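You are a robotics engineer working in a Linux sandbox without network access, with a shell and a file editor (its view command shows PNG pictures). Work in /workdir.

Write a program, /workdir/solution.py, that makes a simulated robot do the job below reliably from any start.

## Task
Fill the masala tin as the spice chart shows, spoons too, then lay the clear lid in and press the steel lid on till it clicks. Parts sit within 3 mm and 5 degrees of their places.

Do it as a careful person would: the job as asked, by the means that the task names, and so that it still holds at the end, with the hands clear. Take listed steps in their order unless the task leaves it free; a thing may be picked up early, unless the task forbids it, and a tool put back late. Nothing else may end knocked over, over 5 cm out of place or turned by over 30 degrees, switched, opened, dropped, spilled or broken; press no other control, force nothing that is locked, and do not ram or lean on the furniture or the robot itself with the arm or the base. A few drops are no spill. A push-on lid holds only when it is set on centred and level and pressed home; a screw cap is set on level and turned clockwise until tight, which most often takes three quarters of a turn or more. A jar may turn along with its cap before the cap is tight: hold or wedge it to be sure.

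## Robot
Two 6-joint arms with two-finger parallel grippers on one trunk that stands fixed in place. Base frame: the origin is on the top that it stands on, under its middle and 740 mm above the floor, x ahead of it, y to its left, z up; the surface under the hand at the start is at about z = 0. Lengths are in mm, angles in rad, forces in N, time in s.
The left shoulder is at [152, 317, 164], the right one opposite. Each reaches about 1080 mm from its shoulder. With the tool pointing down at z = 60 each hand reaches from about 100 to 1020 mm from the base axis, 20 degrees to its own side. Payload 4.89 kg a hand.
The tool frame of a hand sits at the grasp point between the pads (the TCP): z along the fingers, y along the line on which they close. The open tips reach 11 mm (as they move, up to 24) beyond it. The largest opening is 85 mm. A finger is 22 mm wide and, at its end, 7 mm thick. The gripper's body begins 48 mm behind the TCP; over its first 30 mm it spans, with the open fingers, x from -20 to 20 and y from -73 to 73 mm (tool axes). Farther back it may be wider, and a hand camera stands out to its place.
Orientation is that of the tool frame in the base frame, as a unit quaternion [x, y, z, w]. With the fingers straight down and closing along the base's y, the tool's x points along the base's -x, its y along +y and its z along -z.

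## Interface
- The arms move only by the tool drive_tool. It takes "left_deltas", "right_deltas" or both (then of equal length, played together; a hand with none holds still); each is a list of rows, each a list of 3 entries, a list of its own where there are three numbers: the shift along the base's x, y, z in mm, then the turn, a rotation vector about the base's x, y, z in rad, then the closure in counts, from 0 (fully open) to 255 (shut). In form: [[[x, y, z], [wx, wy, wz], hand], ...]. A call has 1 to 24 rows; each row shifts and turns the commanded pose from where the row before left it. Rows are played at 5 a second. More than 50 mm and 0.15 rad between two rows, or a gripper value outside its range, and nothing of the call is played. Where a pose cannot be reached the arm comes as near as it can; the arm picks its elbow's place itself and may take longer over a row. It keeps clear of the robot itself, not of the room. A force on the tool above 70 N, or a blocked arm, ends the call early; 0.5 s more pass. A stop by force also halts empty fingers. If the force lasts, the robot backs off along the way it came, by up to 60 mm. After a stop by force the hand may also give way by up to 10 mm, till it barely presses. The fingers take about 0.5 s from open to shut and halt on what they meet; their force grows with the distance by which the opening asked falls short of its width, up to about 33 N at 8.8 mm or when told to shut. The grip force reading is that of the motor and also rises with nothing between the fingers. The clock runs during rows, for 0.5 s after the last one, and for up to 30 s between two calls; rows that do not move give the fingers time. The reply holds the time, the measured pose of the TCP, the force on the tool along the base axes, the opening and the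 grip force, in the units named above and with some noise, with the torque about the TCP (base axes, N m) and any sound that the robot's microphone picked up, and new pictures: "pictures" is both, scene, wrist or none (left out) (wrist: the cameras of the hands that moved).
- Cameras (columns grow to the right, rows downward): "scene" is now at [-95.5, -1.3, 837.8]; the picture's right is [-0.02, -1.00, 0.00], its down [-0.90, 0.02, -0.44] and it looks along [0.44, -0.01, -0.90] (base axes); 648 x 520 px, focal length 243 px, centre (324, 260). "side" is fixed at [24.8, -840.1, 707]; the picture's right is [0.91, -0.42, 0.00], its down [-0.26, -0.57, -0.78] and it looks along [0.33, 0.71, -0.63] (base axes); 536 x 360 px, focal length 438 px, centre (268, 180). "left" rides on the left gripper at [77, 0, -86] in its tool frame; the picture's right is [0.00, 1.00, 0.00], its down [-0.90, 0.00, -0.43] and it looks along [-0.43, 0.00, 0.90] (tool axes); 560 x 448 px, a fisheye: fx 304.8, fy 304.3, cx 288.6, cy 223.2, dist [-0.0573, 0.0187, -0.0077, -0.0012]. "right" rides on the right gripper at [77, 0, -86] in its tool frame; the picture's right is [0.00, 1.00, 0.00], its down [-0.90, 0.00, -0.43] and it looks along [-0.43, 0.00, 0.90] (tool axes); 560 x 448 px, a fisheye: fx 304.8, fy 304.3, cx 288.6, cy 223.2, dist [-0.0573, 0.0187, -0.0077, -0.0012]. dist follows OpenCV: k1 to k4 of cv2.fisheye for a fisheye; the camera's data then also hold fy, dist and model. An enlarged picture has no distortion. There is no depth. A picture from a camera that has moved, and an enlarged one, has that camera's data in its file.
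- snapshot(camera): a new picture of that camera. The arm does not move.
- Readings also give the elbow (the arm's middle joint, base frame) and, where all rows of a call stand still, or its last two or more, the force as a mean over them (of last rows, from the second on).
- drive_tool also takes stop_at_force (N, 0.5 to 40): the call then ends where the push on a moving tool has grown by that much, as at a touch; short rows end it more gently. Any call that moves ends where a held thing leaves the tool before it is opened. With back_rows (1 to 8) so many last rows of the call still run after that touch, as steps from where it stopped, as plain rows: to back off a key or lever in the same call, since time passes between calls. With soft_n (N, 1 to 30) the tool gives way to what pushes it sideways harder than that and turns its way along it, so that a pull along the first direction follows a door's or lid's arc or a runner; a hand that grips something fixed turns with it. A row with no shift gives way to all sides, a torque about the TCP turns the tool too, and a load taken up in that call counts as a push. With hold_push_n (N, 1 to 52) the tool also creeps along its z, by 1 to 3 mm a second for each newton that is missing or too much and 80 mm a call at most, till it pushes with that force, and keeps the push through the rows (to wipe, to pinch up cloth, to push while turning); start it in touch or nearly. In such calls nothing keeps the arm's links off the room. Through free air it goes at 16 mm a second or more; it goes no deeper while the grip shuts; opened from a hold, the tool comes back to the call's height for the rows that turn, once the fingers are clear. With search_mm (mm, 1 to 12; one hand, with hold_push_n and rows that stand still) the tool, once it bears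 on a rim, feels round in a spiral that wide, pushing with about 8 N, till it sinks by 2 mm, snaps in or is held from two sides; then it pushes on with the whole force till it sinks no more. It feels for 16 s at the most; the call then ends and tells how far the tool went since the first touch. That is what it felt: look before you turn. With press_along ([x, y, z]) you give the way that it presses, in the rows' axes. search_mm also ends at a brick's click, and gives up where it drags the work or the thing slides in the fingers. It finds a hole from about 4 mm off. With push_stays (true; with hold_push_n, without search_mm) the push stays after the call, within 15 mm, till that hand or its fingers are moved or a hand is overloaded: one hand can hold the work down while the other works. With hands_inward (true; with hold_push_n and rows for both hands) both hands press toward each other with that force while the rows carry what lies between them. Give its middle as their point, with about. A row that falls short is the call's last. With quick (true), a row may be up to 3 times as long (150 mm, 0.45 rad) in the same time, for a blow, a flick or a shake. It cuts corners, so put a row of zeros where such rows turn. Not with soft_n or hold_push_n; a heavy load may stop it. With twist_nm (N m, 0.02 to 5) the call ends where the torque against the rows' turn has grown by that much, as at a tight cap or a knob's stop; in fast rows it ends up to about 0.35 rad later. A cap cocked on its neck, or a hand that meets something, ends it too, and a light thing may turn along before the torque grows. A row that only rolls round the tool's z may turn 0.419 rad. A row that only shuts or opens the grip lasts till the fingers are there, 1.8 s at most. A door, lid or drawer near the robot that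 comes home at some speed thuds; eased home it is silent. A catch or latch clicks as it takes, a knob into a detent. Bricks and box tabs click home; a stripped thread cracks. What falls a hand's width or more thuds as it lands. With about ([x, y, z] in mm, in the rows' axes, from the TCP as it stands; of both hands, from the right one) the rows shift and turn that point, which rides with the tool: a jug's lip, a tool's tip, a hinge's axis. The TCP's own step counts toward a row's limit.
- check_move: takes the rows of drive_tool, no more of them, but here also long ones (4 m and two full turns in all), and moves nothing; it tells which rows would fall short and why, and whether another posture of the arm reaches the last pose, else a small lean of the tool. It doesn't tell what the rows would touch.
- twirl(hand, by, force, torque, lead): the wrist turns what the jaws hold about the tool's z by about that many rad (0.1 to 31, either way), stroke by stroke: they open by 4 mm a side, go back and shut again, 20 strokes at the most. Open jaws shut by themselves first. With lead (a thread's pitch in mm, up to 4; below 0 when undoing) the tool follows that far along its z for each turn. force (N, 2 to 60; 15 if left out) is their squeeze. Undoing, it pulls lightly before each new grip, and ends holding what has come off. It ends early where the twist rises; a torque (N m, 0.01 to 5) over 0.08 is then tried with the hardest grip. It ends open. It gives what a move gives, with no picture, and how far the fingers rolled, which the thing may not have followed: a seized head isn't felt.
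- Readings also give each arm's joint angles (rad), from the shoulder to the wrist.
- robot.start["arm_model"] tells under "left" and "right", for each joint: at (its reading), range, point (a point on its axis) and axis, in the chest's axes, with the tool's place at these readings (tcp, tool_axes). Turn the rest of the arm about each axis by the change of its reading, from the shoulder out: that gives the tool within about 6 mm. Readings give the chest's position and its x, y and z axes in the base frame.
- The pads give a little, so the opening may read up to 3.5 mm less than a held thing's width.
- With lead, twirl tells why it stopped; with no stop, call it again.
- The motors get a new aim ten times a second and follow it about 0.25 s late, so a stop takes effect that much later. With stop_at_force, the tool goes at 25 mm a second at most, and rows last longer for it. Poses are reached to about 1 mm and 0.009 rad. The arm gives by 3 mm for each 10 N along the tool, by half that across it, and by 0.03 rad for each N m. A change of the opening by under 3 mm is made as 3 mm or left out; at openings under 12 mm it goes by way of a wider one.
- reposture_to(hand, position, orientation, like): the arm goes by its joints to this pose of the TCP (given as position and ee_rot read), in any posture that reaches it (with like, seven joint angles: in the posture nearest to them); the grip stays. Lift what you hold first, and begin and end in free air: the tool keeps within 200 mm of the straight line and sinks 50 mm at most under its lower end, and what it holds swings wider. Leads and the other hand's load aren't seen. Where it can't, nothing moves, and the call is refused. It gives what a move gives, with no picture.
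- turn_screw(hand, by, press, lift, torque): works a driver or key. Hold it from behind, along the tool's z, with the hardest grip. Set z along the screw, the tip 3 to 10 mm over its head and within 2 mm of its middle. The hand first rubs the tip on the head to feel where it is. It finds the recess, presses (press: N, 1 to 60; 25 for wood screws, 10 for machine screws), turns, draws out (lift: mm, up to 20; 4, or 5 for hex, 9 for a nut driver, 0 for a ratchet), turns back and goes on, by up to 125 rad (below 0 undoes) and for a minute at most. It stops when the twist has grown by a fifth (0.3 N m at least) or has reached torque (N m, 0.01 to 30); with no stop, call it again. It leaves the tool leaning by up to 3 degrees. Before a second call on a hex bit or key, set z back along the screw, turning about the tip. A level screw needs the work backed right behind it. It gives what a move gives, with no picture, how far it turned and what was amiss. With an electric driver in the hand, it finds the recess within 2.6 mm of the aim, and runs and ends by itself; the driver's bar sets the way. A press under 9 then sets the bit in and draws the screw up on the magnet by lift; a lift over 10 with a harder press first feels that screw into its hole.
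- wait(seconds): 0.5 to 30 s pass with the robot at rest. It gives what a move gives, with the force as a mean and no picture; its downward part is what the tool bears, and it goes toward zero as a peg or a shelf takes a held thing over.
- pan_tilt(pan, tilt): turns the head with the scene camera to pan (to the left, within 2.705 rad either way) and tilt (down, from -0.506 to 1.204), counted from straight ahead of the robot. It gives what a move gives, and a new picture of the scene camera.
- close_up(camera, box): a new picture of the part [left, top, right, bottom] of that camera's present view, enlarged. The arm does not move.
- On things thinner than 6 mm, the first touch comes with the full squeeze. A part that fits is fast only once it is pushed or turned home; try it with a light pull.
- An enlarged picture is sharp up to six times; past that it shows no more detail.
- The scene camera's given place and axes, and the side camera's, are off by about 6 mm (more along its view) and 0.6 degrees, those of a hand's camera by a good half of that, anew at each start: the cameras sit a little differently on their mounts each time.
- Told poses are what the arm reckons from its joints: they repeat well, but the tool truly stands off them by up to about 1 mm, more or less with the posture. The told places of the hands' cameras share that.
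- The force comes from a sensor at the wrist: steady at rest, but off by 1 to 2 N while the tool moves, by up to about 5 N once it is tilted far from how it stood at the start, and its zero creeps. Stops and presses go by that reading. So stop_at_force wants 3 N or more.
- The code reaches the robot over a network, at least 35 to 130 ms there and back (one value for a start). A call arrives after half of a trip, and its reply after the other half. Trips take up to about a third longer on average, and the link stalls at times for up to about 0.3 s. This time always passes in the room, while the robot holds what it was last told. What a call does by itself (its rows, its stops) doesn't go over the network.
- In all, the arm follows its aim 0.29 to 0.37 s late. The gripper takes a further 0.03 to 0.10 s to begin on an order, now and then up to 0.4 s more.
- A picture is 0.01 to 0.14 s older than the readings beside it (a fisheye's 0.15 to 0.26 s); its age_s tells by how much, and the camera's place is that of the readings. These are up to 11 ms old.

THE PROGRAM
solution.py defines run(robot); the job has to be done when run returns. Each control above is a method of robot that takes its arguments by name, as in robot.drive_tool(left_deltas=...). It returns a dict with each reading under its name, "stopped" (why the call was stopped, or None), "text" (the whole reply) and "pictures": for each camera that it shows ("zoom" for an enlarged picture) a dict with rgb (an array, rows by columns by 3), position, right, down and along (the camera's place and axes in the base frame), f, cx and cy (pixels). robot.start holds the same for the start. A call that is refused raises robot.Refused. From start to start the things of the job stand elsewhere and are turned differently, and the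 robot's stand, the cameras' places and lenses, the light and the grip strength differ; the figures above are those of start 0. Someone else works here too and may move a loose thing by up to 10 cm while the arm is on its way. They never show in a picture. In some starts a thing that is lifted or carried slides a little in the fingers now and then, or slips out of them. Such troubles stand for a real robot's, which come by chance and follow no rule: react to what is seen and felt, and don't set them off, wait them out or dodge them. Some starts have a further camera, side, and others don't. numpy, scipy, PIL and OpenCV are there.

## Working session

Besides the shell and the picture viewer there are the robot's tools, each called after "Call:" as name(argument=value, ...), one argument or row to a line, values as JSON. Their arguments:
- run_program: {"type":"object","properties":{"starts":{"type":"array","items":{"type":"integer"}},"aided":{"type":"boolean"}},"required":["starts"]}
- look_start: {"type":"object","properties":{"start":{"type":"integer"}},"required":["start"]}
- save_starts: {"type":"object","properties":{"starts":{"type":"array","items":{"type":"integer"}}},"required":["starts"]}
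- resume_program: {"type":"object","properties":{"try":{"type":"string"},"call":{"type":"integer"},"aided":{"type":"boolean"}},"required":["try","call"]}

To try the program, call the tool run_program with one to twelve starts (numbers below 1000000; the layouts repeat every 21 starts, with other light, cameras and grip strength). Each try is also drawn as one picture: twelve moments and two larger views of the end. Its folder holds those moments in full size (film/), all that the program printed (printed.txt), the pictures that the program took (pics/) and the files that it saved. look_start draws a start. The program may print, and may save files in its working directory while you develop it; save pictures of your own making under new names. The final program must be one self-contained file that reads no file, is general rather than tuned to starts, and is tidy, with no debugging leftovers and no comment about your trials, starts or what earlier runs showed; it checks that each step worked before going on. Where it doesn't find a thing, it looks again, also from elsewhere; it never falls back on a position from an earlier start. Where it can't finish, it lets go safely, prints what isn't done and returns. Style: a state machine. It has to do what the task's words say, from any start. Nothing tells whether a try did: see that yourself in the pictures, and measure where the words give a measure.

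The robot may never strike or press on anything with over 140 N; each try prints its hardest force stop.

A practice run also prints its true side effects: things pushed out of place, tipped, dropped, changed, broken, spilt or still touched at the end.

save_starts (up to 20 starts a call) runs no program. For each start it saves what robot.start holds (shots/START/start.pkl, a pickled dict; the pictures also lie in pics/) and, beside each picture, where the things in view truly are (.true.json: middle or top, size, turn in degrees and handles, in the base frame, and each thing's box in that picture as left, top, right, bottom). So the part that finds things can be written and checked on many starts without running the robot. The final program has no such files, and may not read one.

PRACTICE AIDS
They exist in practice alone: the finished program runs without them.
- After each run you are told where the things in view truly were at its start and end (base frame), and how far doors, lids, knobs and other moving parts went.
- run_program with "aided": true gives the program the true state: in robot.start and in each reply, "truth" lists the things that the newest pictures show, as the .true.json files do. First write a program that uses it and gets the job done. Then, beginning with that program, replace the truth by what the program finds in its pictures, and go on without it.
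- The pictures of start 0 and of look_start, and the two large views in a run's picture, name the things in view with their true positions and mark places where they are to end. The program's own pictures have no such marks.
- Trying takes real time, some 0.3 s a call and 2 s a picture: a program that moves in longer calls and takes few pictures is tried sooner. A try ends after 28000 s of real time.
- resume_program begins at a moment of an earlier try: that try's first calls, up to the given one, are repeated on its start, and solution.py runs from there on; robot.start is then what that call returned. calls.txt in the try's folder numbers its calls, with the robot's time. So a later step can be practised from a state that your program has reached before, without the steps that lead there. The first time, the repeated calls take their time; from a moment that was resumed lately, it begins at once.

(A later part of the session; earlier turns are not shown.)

Call:
run_program(
  starts=[152,153,154,155,156,157,158,159,160,161,162,163],
)

```text
start 152: the program ran to its end; ended at 608 s after 406 calls; force stops 0; side effects: none; picture: runs/076_start152/film.png
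truly, at the start (base frame, mm): masala tin middle [290.0, -43.0, 33.0], turned -86.0 degrees; salt cup middle [157.0, -217.0, 20.0], turned -146.0 degrees; turmeric cup middle [483.0, -339.0, 20.0], turned 112.0 degrees; mustard cup middle [95.0, -77.0, 20.0], turned 0.0 degrees; coriander cup middle [278.0, 169.0, 20.0], turned 123.0 degrees; chilli cup middle [481.0, 276.0, 20.0], turned -88.0 degrees; cardamom cup middle [373.0, -224.0, 20.0], turned -79.0 degrees; cumin cup middle [486.0, -172.0, 20.0], turned 144.0 degrees; spice spoon middle [442.0, -40.0, 5.0], turned 99.0 degrees; spice spoon middle [450.0, 213.0, 5.0], turned -5.0 degrees; clear inner lid middle [290.0, 345.0, 9.0], turned 65.0 degrees; masala tin lid middle [296.0, -487.0, 18.0], turned -7.0 degrees; masala tin leaflet middle [640.0, 213.0, 133.0], turned -89.0 degrees; spice chart middle [650.0, -177.0, 133.0], turned -91.0 degrees
truly, at the end (base frame, mm): masala tin middle [293.0, -42.0, 33.0], turned -86.0 degrees; salt cup middle [292.0, -42.0, 24.0], turned -142.0 degrees; turmeric cup middle [232.0, -43.0, 24.0], turned 104.0 degrees; mustard cup middle [263.0, -96.0, 24.0], turned -48.0 degrees; coriander cup middle [324.0, -94.0, 24.0], turned 104.0 degrees; chilli cup middle [353.0, -41.0, 24.0], turned 115.0 degrees; cardamom cup middle [323.0, 10.0, 24.0], turned -50.0 degrees; cumin cup middle [261.0, 10.0, 24.0], turned -125.0 degrees; spice spoon middle [353.0, -41.0, 33.0], turned -89.0 degrees; spice spoon middle [232.0, -43.0, 33.0], turned -89.0 degrees; clear inner lid middle [292.0, -43.0, 53.0], turned -47.0 degrees; masala tin lid middle [293.0, -42.0, 72.0], turned 81.0 degrees
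The tin is filled and closed.

start 153: the program ran to its end; ended at 566 s after 407 calls; force stops 0; side effects: none; picture: runs/076_start153/film.png
truly, at the start (base frame, mm): masala tin middle [331.0, -83.0, 33.0], turned -83.0 degrees; salt cup middle [544.0, -323.0, 20.0], turned 146.0 degrees; turmeric cup middle [173.0, -221.0, 20.0], turned -150.0 degrees; mustard cup middle [513.0, 76.0, 20.0], turned -97.0 degrees; coriander cup middle [499.0, -58.0, 20.0], turned -69.0 degrees; chilli cup middle [283.0, 96.0, 20.0], turned -71.0 degrees; cardamom cup middle [395.0, -272.0, 20.0], turned 29.0 degrees; cumin cup middle [510.0, -177.0, 20.0], turned -173.0 degrees; spice spoon middle [390.0, 257.0, 5.0], turned -92.0 degrees; spice spoon middle [380.0, 67.0, 5.0], turned -85.0 degrees; clear inner lid middle [255.0, 258.0, 9.0], turned -88.0 degrees; masala tin lid middle [370.0, -473.0, 18.0], turned 20.0 degrees; spice chart middle [721.0, -186.0, 133.0], turned -81.0 degrees; masala tin leaflet middle [650.0, 196.0, 133.0], turned -82.0 degrees
truly, at the end (base frame, mm): masala tin middle [333.0, -83.0, 33.0], turned -83.0 degrees; salt cup middle [332.0, -83.0, 24.0], turned -167.0 degrees; turmeric cup middle [272.0, -90.0, 24.0], turned 176.0 degrees; mustard cup middle [308.0, -139.0, 24.0], turned -175.0 degrees; coriander cup middle [368.0, -131.0, 24.0], turned -137.0 degrees; chilli cup middle [393.0, -76.0, 24.0], turned -13.0 degrees; cardamom cup middle [357.0, -27.0, 24.0], turned -77.0 degrees; cumin cup middle [297.0, -34.0, 24.0], turned -74.0 degrees; spice spoon middle [272.0, -89.0, 33.0], turned -83.0 degrees; spice spoon middle [394.0, -76.0, 33.0], turned -83.0 degrees; clear inner lid middle [333.0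, -83.0, 53.0], turned -130.0 degrees; masala tin lid middle [333.0, -83.0, 72.0], turned 89.0 degrees
The tin is filled and closed.

start 154: the program ran to its end; ended at 568 s after 403 calls; force stops 0; side effects: none; picture: runs/076_start154/film.png
truly, at the start (base frame, mm): masala tin middle [299.0, 49.0, 33.0], turned -95.0 degrees; salt cup middle [401.0, -116.0, 20.0], turned 27.0 degrees; turmeric cup middle [130.0, -31.0, 20.0], turned -118.0 degrees; mustard cup middle [441.0, 328.0, 20.0], turned 73.0 degrees; coriander cup middle [345.0, 292.0, 20.0], turned 177.0 degrees; chilli cup middle [490.0, 4.0, 20.0], turned -156.0 degrees; cardamom cup middle [203.0, 281.0, 20.0], turned -121.0 degrees; cumin cup middle [442.0, -280.0, 20.0], turned 46.0 degrees; spice spoon middle [446.0, 88.0, 5.0], turned -114.0 degrees; spice spoon middle [428.0, 429.0, 5.0], turned -91.0 degrees; clear inner lid middle [261.0, 479.0, 9.0], turned -119.0 degrees; masala tin lid middle [193.0, -239.0, 18.0], turned 21.0 degrees; spice chart middle [639.0, -151.0, 133.0], turned -95.0 degrees; masala tin leaflet middle [660.0, 272.0, 133.0], turned -96.0 degrees
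truly, at the end (base frame, mm): masala tin middle [301.0, 49.0, 33.0], turned -94.0 degrees; salt cup middle [302.0, 49.0, 24.0], turned 52.0 degrees; turmeric cup middle [240.0, 54.0, 24.0], turned -92.0 degrees; mustard cup middle [266.0, -1.0, 24.0], turned 114.0 degrees; coriander cup middle [327.0, -7.0, 24.0], turned 126.0 degrees; chilli cup middle [361.0, 44.0, 24.0], turned -114.0 degrees; cardamom cup middle [334.0, 99.0, 24.0], turned -108.0 degrees; cumin cup middle [275.0, 103.0, 24.0], turned 145.0 degrees; spice spoon middle [361.0, 44.0, 33.0], turned -94.0 degrees; spice spoon middle [241.0, 54.0, 33.0], turned -94.0 degrees; clear inner lid middle [300.0, 48.0, 53.0], turned 163.0 degrees; masala tin lid middle [301.0, 49.0, 72.0], turned 42.0 degrees
The tin is filled and closed.

start 155: the program ran to its end; ended at 609 s after 420 calls; force stops 0; side effects: none; picture: runs/076_start155/film.png
truly, at the start (base frame, mm): masala tin middle [266.0, 82.0, 33.0], turned -105.0 degrees; salt cup middle [385.0, -144.0, 20.0], turned 12.0 degrees; turmeric cup middle [103.0, 158.0, 20.0], turned -51.0 degrees; mustard cup middle [404.0, 278.0, 20.0], turned -102.0 degrees; coriander cup middle [442.0, 159.0, 20.0], turned 14.0 degrees; chilli cup middle [131.0, 291.0, 20.0], turned -55.0 degrees; cardamom cup middle [442.0, 38.0, 20.0], turned -109.0 degrees; cumin cup middle [293.0, -82.0, 20.0], turned 179.0 degrees; spice spoon middle [433.0, -35.0, 5.0], turned -47.0 degrees; spice spoon middle [510.0, 403.0, 5.0], turned -122.0 degrees; clear inner lid middle [362.0, 490.0, 9.0], turned -61.0 degrees; masala tin lid middle [46.0, -204.0, 18.0], turned -10.0 degrees; spice chart middle [567.0, -132.0, 133.0], turned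 -102.0 degrees; masala tin leaflet middle [678.0, 250.0, 133.0], turned -106.0 degrees
truly, at the end (base frame, mm): masala tin middle [267.0, 82.0, 33.0], turned -104.0 degrees; salt cup middle [267.0, 81.0, 24.0], turned 45.0 degrees; turmeric cup middle [208.0, 96.0, 24.0], turned -30.0 degrees; mustard cup middle [224.0, 38.0, 24.0], turned -65.0 degrees; coriander cup middle [284.0, 23.0, 24.0], turned -29.0 degrees; chilli cup middle [326.0, 67.0, 24.0], turned -9.0 degrees; cardamom cup middle [309.0, 124.0, 24.0], turned -53.0 degrees; cumin cup middle [250.0, 140.0, 24.0], turned -144.0 degrees; spice spoon middle [326.0, 67.0, 33.0], turned -105.0 degrees; spice spoon middle [208.0, 98.0, 33.0], turned -104.0 degrees; clear inner lid middle [267.0, 81.0, 53.0], turned -139.0 degrees; masala tin lid middle [267.0, 82.0, 72.0], turned -1.0 degrees
set_aside: stopped in row 7 (right hand): the held thing left the tool; the commanded pose is now the measured one
The tin is filled and closed.

start 156: the program ran to its end; ended at 726 s after 492 calls; force stops 0; side effects: none; picture: runs/076_start156/film.png
truly, at the start (base frame, mm): masala tin middle [276.0, 108.0, 33.0], turned -92.0 degrees; salt cup middle [432.0, -108.0, 20.0], turned 103.0 degrees; turmeric cup middle [101.0, 4.0, 20.0], turned 42.0 degrees; mustard cup middle [346.0, 258.0, 20.0], turned -136.0 degrees; coriander cup middle [432.0, 86.0, 20.0], turned -45.0 degrees; chilli cup middle [150.0, 269.0, 20.0], turned -124.0 degrees; cardamom cup middle [255.0, -62.0, 20.0], turned -117.0 degrees; cumin cup middle [420.0, -10.0, 20.0], turned 112.0 degrees; spice spoon middle [427.0, 210.0, 5.0], turned 100.0 degrees; spice spoon middle [434.0, 426.0, 5.0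], turned -16.0 degrees; clear inner lid middle [254.0, 419.0, 9.0], turned 93.0 degrees; masala tin lid middle [154.0, -241.0, 18.0], turned 94.0 degrees; spice chart middle [596.0, -30.0, 133.0], turned -97.0 degrees; masala tin leaflet middle [642.0, 368.0, 133.0], turned -89.0 degrees
truly, at the end (base frame, mm): masala tin middle [276.0, 108.0, 33.0], turned -92.0 degrees; salt cup middle [277.0, 108.0, 24.0], turned 124.0 degrees; turmeric cup middle [216.0, 111.0, 24.0], turned -32.0 degrees; mustard cup middle [243.0, 57.0, 24.0], turned -106.0 degrees; coriander cup middle [304.0, 54.0, 24.0], turned -66.0 degrees; chilli cup middle [336.0, 104.0, 24.0], turned -38.0 degrees; cardamom cup middle [309.0, 159.0, 24.0], turned -129.0 degrees; cumin cup middle [249.0, 162.0, 24.0], turned 71.0 degrees; spice spoon middle [337.0, 104.0, 33.0], turned -93.0 degrees; spice spoon middle [216.0, 112.0, 33.0], turned -93.0 degrees; clear inner lid middle [276.0, 108.0, 53.0], turned -21.0 degrees; masala tin lid middle [276.0, 108.0, 72.0], turned 112.0 degrees; masala tin leaflet middle [642.0, 368.0, 133.0], turned -89.0 degrees
The tin is filled and closed.

start 157: the program ran to its end; ended at 683 s after 480 calls; force stops 0; side effects: none; picture: runs/076_start157/film.png
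truly, at the start (base frame, mm): masala tin middle [294.0, 186.0, 33.0], turned -94.0 degrees; salt cup middle [451.0, -55.0, 20.0], turned -132.0 degrees; turmeric cup middle [211.0, 24.0, 20.0], turned -84.0 degrees; mustard cup middle [30.0, 263.0, 20.0], turned -58.0 degrees; coriander cup middle [132.0, 142.0, 20.0], turned -78.0 degrees; chilli cup middle [375.0, 339.0, 20.0], turned -152.0 degrees; cardamom cup middle [475.0, 235.0, 20.0], turned -153.0 degrees; cumin cup middle [325.0, 13.0, 20.0], turned 77.0 degrees; spice spoon middle [153.0, 323.0, 5.0], turned -175.0 degrees; spice spoon middle [457.0, 431.0, 5.0], turned -117.0 degrees; clear inner lid middle [297.0, 555.0, 9.0], turned 82.0 degrees; masala tin lid middle [180.0, -216.0, 18.0], turned -155.0 degrees; spice chart middle [619.0, -42.0, 133.0], turned -93.0 degrees; masala tin leaflet middle [655.0, 418.0, 133.0], turned -92.0 degrees
truly, at the end (base frame, mm): masala tin middle [296.0, 185.0, 33.0], turned -94.0 degrees; salt cup middle [295.0, 186.0, 24.0], turned -126.0 degrees; turmeric cup middle [234.0, 189.0, 24.0], turned -50.0 degrees; mustard cup middle [261.0, 135.0, 24.0], turned -41.0 degrees; coriander cup middle [322.0, 130.0, 24.0], turned -83.0 degrees; chilli cup middle [356.0, 180.0, 24.0], turned -154.0 degrees; cardamom cup middle [329.0, 236.0, 24.0], turned 98.0 degrees; cumin cup middle [269.0, 240.0, 24.0], turned -139.0 degrees; spice spoon middle [356.0, 180.0, 33.0], turned -95.0 degrees; spice spoon middle [235.0, 189.0, 33.0], turned -95.0 degrees; clear inner lid middle [296.0, 186.0, 53.0], turned 1.0 degrees; masala tin lid middle [296.0, 185.0, 72.0], turned -170.0 degrees; masala tin leaflet middle [655.0, 418.0, 133.0], turned -92.0 degrees
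put: stopped in row 6 (right hand): the held thing left the tool; the commanded pose is now the measured one
The tin is filled and closed.

start 158: the program ran to its end; ended at 582 s after 407 calls; force stops 0; side effects: none; picture: runs/076_start158/film.png
truly, at the start (base frame, mm): masala tin middle [207.0, 93.0, 33.0], turned -125.0 degrees; salt cup middle [72.0, -249.0, 20.0], turned 15.0 degrees; turmeric cup middle [-17.0, 147.0, 20.0], turned -14.0 degrees; mustard cup middle [547.0, 282.0, 20.0], turned -37.0 degrees; coriander cup middle [462.0, 132.0, 20.0], turned -126.0 degrees; chilli cup middle [351.0, 202.0, 20.0], turned 130.0 degrees; cardamom cup middle [174.0, -133.0, 20.0], turned -160.0 degrees; cumin cup middle [378.0, 82.0, 20.0], turned -129.0 degrees; spice spoon middle [44.0, 223.0, 5.0], turned -168.0 degrees; spice spoon middle [474.0, 353.0, 5.0], turned 161.0 degrees; clear inner lid middle [252.0, 396.0, 9.0], turned -43.0 degrees; masala tin lid middle [-94.0, -188.0, 18.0], turned -131.0 degrees; masala tin leaflet middle [659.0, 90.0, 133.0], turned -124.0 degrees; spice chart middle [400.0, -255.0, 133.0], turned -118.0 degrees
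truly, at the end (base frame, mm): masala tin middle [209.0, 93.0, 33.0], turned -124.0 degrees; salt cup middle [209.0, 93.0, 24.0], turned 115.0 degrees; turmeric cup middle [157.0, 125.0, 24.0], turned 19.0 degrees; mustard cup middle [155.0, 64.0, 24.0], turned 179.0 degrees; coriander cup middle [208.0, 32.0, 24.0], turned 178.0 degrees; chilli cup middle [261.0, 61.0, 24.0], turned 129.0 degrees; cardamom cup middle [263.0, 122.0, 24.0], turned 164.0 degrees; cumin cup middle [211.0, 153.0, 24.0], turned 154.0 degrees; spice spoon middle [262.0, 61.0, 33.0], turned -122.0 degrees; spice spoon middle [158.0, 125.0, 33.0], turned -121.0 degrees; clear inner lid middle [208.0, 93.0, 53.0], turned -96.0 degrees; masala tin lid middle [209.0, 93.0, 72.0], turned -167.0 degrees; spice chart middle [400.0, -255.0, 133.0], turned -118.0 degrees
The tin is filled and closed.

start 159: the program ran to its end; ended at 586 s after 383 calls; force stops 0; side effects: none; picture: runs/076_start159/film.png
truly, at the start (base frame, mm): masala tin middle [264.0, 148.0, 33.0], turned -87.0 degrees; salt cup middle [358.0, -104.0, 20.0], turned 36.0 degrees; turmeric cup middle [125.0, -10.0, 20.0], turned 77.0 degrees; mustard cup middle [261.0, 375.0, 20.0], turned -180.0 degrees; coriander cup middle [85.0, 159.0, 20.0], turned 111.0 degrees; chilli cup middle [58.0, 283.0, 20.0], turned 78.0 degrees; cardamom cup middle [345.0, -7.0, 20.0], turned 107.0 degrees; cumin cup middle [431.0, 9.0, 20.0], turned 81.0 degrees; spice spoon middle [431.0, 253.0, 5.0], turned 22.0 degrees; spice spoon middle [420.0, 182.0, 5.0], turned 34.0 degrees; clear inner lid middle [301.0, 569.0, 9.0], turned 146.0 degrees; masala tin lid middle [162.0, -188.0, 18.0], turned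 102.0 degrees; spice chart middle [609.0, 12.0, 133.0], turned -84.0 degrees; masala tin leaflet middle [566.0, 406.0, 133.0], turned -84.0 degrees
truly, at the end (base frame, mm): masala tin middle [266.0, 148.0, 33.0], turned -87.0 degrees; salt cup middle [266.0, 148.0, 24.0], turned 80.0 degrees; turmeric cup middle [205.0, 141.0, 24.0], turned 113.0 degrees; mustard cup middle [241.0, 92.0, 24.0], turned -134.0 degrees; coriander cup middle [302.0, 99.0, 24.0], turned 127.0 degrees; chilli cup middle [327.0, 154.0, 24.0], turned -88.0 degrees; cardamom cup middle [291.0, 203.0, 24.0], turned -167.0 degrees; cumin cup middle [230.0, 197.0, 24.0], turned 44.0 degrees; spice spoon middle [206.0, 142.0, 33.0], turned -84.0 degrees; spice spoon middle [327.0, 155.0, 33.0], turned -84.0 degrees; clear inner lid middle [265.0, 148.0, 53.0], turned 56.0 degrees; masala tin lid middle [266.0, 148.0, 72.0], turned 146.0 degrees; masala tin leaflet middle [566.0, 406.0, 133.0], turned -84.0 degrees
The tin is filled and closed.

start 160: the program ran to its end; ended at 541 s after 407 calls; force stops 0; side effects: none; picture: runs/076_start160/film.png
truly, at the start (base frame, mm): masala tin middle [317.0, -99.0, 33.0], turned -70.0 degrees; salt cup middle [134.0, -209.0, 20.0], turned 91.0 degrees; turmeric cup middle [498.0, -136.0, 20.0], turned 74.0 degrees; mustard cup middle [335.0, 93.0, 20.0], turned -73.0 degrees; coriander cup middle [128.0, -112.0, 20.0], turned -62.0 degrees; chilli cup middle [213.0, 57.0, 20.0], turned 106.0 degrees; cardamom cup middle [482.0, -239.0, 20.0], turned 12.0 degrees; cumin cup middle [456.0, 29.0, 20.0], turned 136.0 degrees; spice spoon middle [295.0, 172.0, 5.0], turned -31.0 degrees; spice spoon middle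 [412.0, 161.0, 5.0], turned 75.0 degrees; clear inner lid middle [59.0, 174.0, 9.0], turned -72.0 degrees; masala tin lid middle [388.0, -482.0, 18.0], turned 169.0 degrees; masala tin leaflet middle [579.0, 290.0, 133.0], turned -79.0 degrees; spice chart middle [687.0, -163.0, 133.0], turned -79.0 degrees
truly, at the end (base frame, mm): masala tin middle [320.0, -98.0, 33.0], turned -70.0 degrees; salt cup middle [321.0, -98.0, 24.0], turned 116.0 degrees; turmeric cup middle [262.0, -114.0, 24.0], turned 55.0 degrees; mustard cup middle [304.0, -156.0, 24.0], turned -137.0 degrees; coriander cup middle [362.0, -140.0, 24.0], turned 75.0 degrees; chilli cup middle [379.0, -83.0, 24.0], turned -174.0 degrees; cardamom cup middle [336.0, -40.0, 24.0], turned 59.0 degrees; cumin cup middle [277.0, -54.0, 24.0], turned 107.0 degrees; spice spoon middle [261.0, -113.0, 33.0], turned -76.0 degrees; spice spoon middle [380.0, -82.0, 33.0], turned -75.0 degrees; clear inner lid middle [320.0, -99.0, 53.0], turned -89.0 degrees; masala tin lid middle [320.0, -98.0, 72.0], turned -127.0 degrees; masala tin leaflet middle [579.0, 290.0, 133.0], turned -79.0 degrees
The tin is filled and closed.

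start 161: the program ran to its end; ended at 630 s after 441 calls; force stops 0; side effects: none; picture: runs/076_start161/film.png
truly, at the start (base frame, mm): masala tin middle [321.0, 69.0, 33.0], turned -106.0 degrees; salt cup middle [108.0, -9.0, 20.0], turned 21.0 degrees; turmeric cup middle [119.0, 88.0, 20.0], turned 9.0 degrees; mustard cup middle [502.0, 284.0, 20.0], turned 155.0 degrees; coriander cup middle [267.0, 245.0, 20.0], turned -119.0 degrees; chilli cup middle [369.0, 252.0, 20.0], turned -98.0 degrees; cardamom cup middle [469.0, -43.0, 20.0], turned -67.0 degrees; cumin cup middle [484.0, 193.0, 20.0], turned 13.0 degrees; spice spoon middle [502.0, 86.0, 5.0], turned -23.0 degrees; spice spoon middle [539.0, 454.0, 5.0], turned 18.0 degrees; clear inner lid middle [366.0, 488.0, 9.0], turned -77.0 degrees; masala tin lid middle [140.0, -224.0, 18.0], turned -161.0 degrees; spice chart middle [605.0, -174.0, 133.0], turned -101.0 degrees; masala tin leaflet middle [699.0, 258.0, 133.0], turned -107.0 degrees
truly, at the end (base frame, mm): masala tin middle [322.0, 69.0, 33.0], turned -106.0 degrees; salt cup middle [322.0, 69.0, 24.0], turned 36.0 degrees; turmeric cup middle [263.0, 82.0, 24.0], turned 61.0 degrees; mustard cup middle [280.0, 25.0, 24.0], turned 168.0 degrees; coriander cup middle [340.0, 10.0, 24.0], turned -169.0 degrees; chilli cup middle [382.0, 54.0, 24.0], turned -93.0 degrees; cardamom cup middle [364.0, 114.0, 24.0], turned -69.0 degrees; cumin cup middle [305.0, 126.0, 24.0], turned -59.0 degrees; spice spoon middle [381.0, 54.0, 33.0], turned -103.0 degrees; spice spoon middle [263.0, 84.0, 33.0], turned -103.0 degrees; clear inner lid middle [321.0, 68.0, 53.0], turned -152.0 degrees; masala tin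 lid middle [322.0, 69.0, 72.0], turned -141.0 degrees
put: stopped in row 11 (right hand): the held thing left the tool; the commanded pose is now the measured one
put: stopped in row 9 (left hand): the held thing left the tool; the commanded pose is now the measured one
The tin is filled and closed.

start 162: the program ran to its end; ended at 688 s after 473 calls; force stops 0; side effects: none; picture: runs/076_start162/film.png
truly, at the start (base frame, mm): masala tin middle [297.0, 133.0, 33.0], turned -92.0 degrees; salt cup middle [275.0, -23.0, 20.0], turned -76.0 degrees; turmeric cup middle [108.0, -35.0, 20.0], turned 40.0 degrees; mustard cup middle [178.0, 329.0, 20.0], turned -165.0 degrees; coriander cup middle [100.0, 215.0, 20.0], turned -78.0 degrees; chilli cup middle [438.0, 477.0, 20.0], turned 176.0 degrees; cardamom cup middle [457.0, 166.0, 20.0], turned -135.0 degrees; cumin cup middle [462.0, 6.0, 20.0], turned -64.0 degrees; spice spoon middle [273.0, 302.0, 5.0], turned 101.0 degrees; spice spoon middle [434.0, 330.0, 5.0], turned 159.0 degrees; clear inner lid middle [217.0, 477.0, 9.0], turned -3.0 degrees; masala tin lid middle [274.0, -267.0, 18.0], turned 109.0 degrees; spice chart middle [630.0, -72.0, 133.0], turned -84.0 degrees; masala tin leaflet middle [628.0, 333.0, 133.0], turned -92.0 degrees
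truly, at the end (base frame, mm): masala tin middle [302.0, 136.0, 33.0], turned -92.0 degrees; salt cup middle [302.0, 137.0, 24.0], turned -68.0 degrees; turmeric cup middle [241.0, 136.0, 24.0], turned 135.0 degrees; mustard cup middle [270.0, 84.0, 24.0], turned -135.0 degrees; coriander cup middle [331.0, 83.0, 24.0], turned -67.0 degrees; chilli cup middle [362.0, 135.0, 24.0], turned 160.0 degrees; cardamom cup middle [334.0, 187.0, 24.0], turned 131.0 degrees; cumin cup middle [273.0, 189.0, 24.0], turned -107.0 degrees; spice spoon middle [362.0, 136.0, 33.0], turned -90.0 degrees; spice spoon middle [241.0, 136.0, 33.0], turned -91.0 degrees; clear inner lid middle [300.0, 135.0, 57.0], turned -57.0 degrees; masala tin lid middle [302.0, 136.0, 72.0], turned 156.0 degrees; masala tin leaflet middle [628.0, 333.0, 133.0], turned -92.0 degrees
set_aside: stopped in row 5 (left hand): the held thing left the tool; the commanded pose is now the measured one
put: stopped in row 8 (left hand): the held thing left the tool; the commanded pose is now the measured one
The tin is filled and closed.

start 163: the program ran to its end; ended at 627 s after 434 calls; force stops 0; side effects: none; picture: runs/076_start163/film.png
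truly, at the start (base frame, mm): masala tin middle [191.0, -105.0, 33.0], turned -79.0 degrees; salt cup middle [527.0, -421.0, 20.0], turned 83.0 degrees; turmeric cup middle [356.0, -34.0, 20.0], turned 160.0 degrees; mustard cup middle [372.0, 202.0, 20.0], turned 105.0 degrees; coriander cup middle [457.0, 14.0, 20.0], turned 160.0 degrees; chilli cup middle [101.0, 32.0, 20.0], turned -156.0 degrees; cardamom cup middle [418.0, -148.0, 20.0], turned 90.0 degrees; cumin cup middle [456.0, -288.0, 20.0], turned -32.0 degrees; spice spoon middle [319.0, 50.0, 5.0], turned 120.0 degrees; spice spoon middle [341.0, 124.0, 5.0], turned -161.0 degrees; clear inner lid middle [111.0, 218.0, 9.0], turned 97.0 degrees; masala tin lid middle [304.0, -522.0, 18.0], turned 61.0 degrees; masala tin leaflet middle [610.0, 154.0, 133.0], turned -75.0 degrees; spice chart middle [657.0, -250.0, 133.0], turned -82.0 degrees
truly, at the end (base frame, mm): masala tin middle [192.0, -105.0, 33.0], turned -78.0 degrees; salt cup middle [193.0, -104.0, 24.0], turned 145.0 degrees; turmeric cup middle [132.0, -117.0, 24.0], turned -61.0 degrees; mustard cup middle [173.0, -163.0, 24.0], turned 115.0 degrees; coriander cup middle [232.0, -150.0, 24.0], turned -87.0 degrees; chilli cup middle [252.0, -93.0, 24.0], turned -116.0 degrees; cardamom cup middle [212.0, -47.0, 24.0], turned 120.0 degrees; cumin cup middle [152.0, -59.0, 24.0], turned 86.0 degrees; spice spoon middle [252.0, -93.0, 33.0], turned -79.0 degrees; spice spoon middle [132.0, -117.0, 33.0], turned -79.0 degrees; clear inner lid middle [193.0, -105.0, 53.0], turned 76.0 degrees; masala tin lid middle [192.0, -105.0, 72.0], turned 159.0 degrees
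The tin is filled and closed.
```

```bash
cd /workdir && ls runs | tail -20 && ls runs/076_start162 && cat runs/076_start162/printed.txt && cat runs/076_start162/calls.txt | tail -70
```

```text
075_start144
075_start145
075_start146
075_start148
075_start149
075_start150
075_start151
075_start294
076_start152
076_start153
076_start154
076_start155
076_start156
076_start157
076_start158
076_start159
076_start160
076_start161
076_start162
076_start163
calls.txt
film
film.png
pics
printed.txt
solution.py
set_aside: stopped in row 5 (left hand): the held thing left the tool; the commanded pose is now the measured one
put: stopped in row 8 (left hand): the held thing left the tool; the commanded pose is now the measured one
The tin is filled and closed.
404 602.0 s drive_tool
405 603.1 s drive_tool
406 604.2 s drive_tool
407 604.5 s check_move
408 605.4 s drive_tool
409 608.0 s drive_tool
410 608.0 s snapshot
411 610.3 s drive_tool
412 610.3 s snapshot
413 611.7 s drive_tool
414 613.3 s drive_tool
415 613.3 s snapshot
416 613.6 s check_move
417 617.3 s drive_tool
418 617.4 s snapshot
419 617.5 s check_move
420 619.5 s drive_tool
421 619.5 s snapshot
422 620.8 s drive_tool
423 624.5 s drive_tool
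424 625.8 s drive_tool
425 627.2 s drive_tool
426 628.7 s drive_tool
427 629.8 s drive_tool
428 629.9 s check_move
429 631.0 s drive_tool
430 632.4 s drive_tool
431 632.4 s snapshot
432 633.0 s check_move
433 636.1 s drive_tool
434 636.2 s check_move
435 636.3 s check_move
436 640.6 s drive_tool
437 640.7 s snapshot
438 641.2 s check_move
439 642.4 s drive_tool
440 645.9 s drive_tool
441 646.0 s snapshot
442 648.4 s drive_tool
443 648.5 s snapshot
444 649.7 s drive_tool
445 651.7 s drive_tool
446 653.2 s drive_tool
447 653.2 s snapshot
448 653.6 s check_move
449 658.9 s drive_tool
450 659.0 s snapshot
451 659.1 s check_move
452 660.9 s drive_tool
453 660.9 s snapshot
454 662.1 s drive_tool
455 664.5 s drive_tool
456 665.6 s drive_tool
457 667.1 s drive_tool
458 667.2 s check_move
459 668.4 s drive_tool
460 669.7 s drive_tool
461 669.8 s snapshot
462 671.4 s drive_tool
463 671.5 s check_move
464 672.6 s drive_tool
465 675.1 s drive_tool
466 676.5 s drive_tool
467 677.8 s drive_tool
468 679.1 s drive_tool
469 680.5 s drive_tool
470 681.8 s drive_tool
471 683.5 s drive_tool
472 683.6 s check_move
473 687.9 s drive_tool
```

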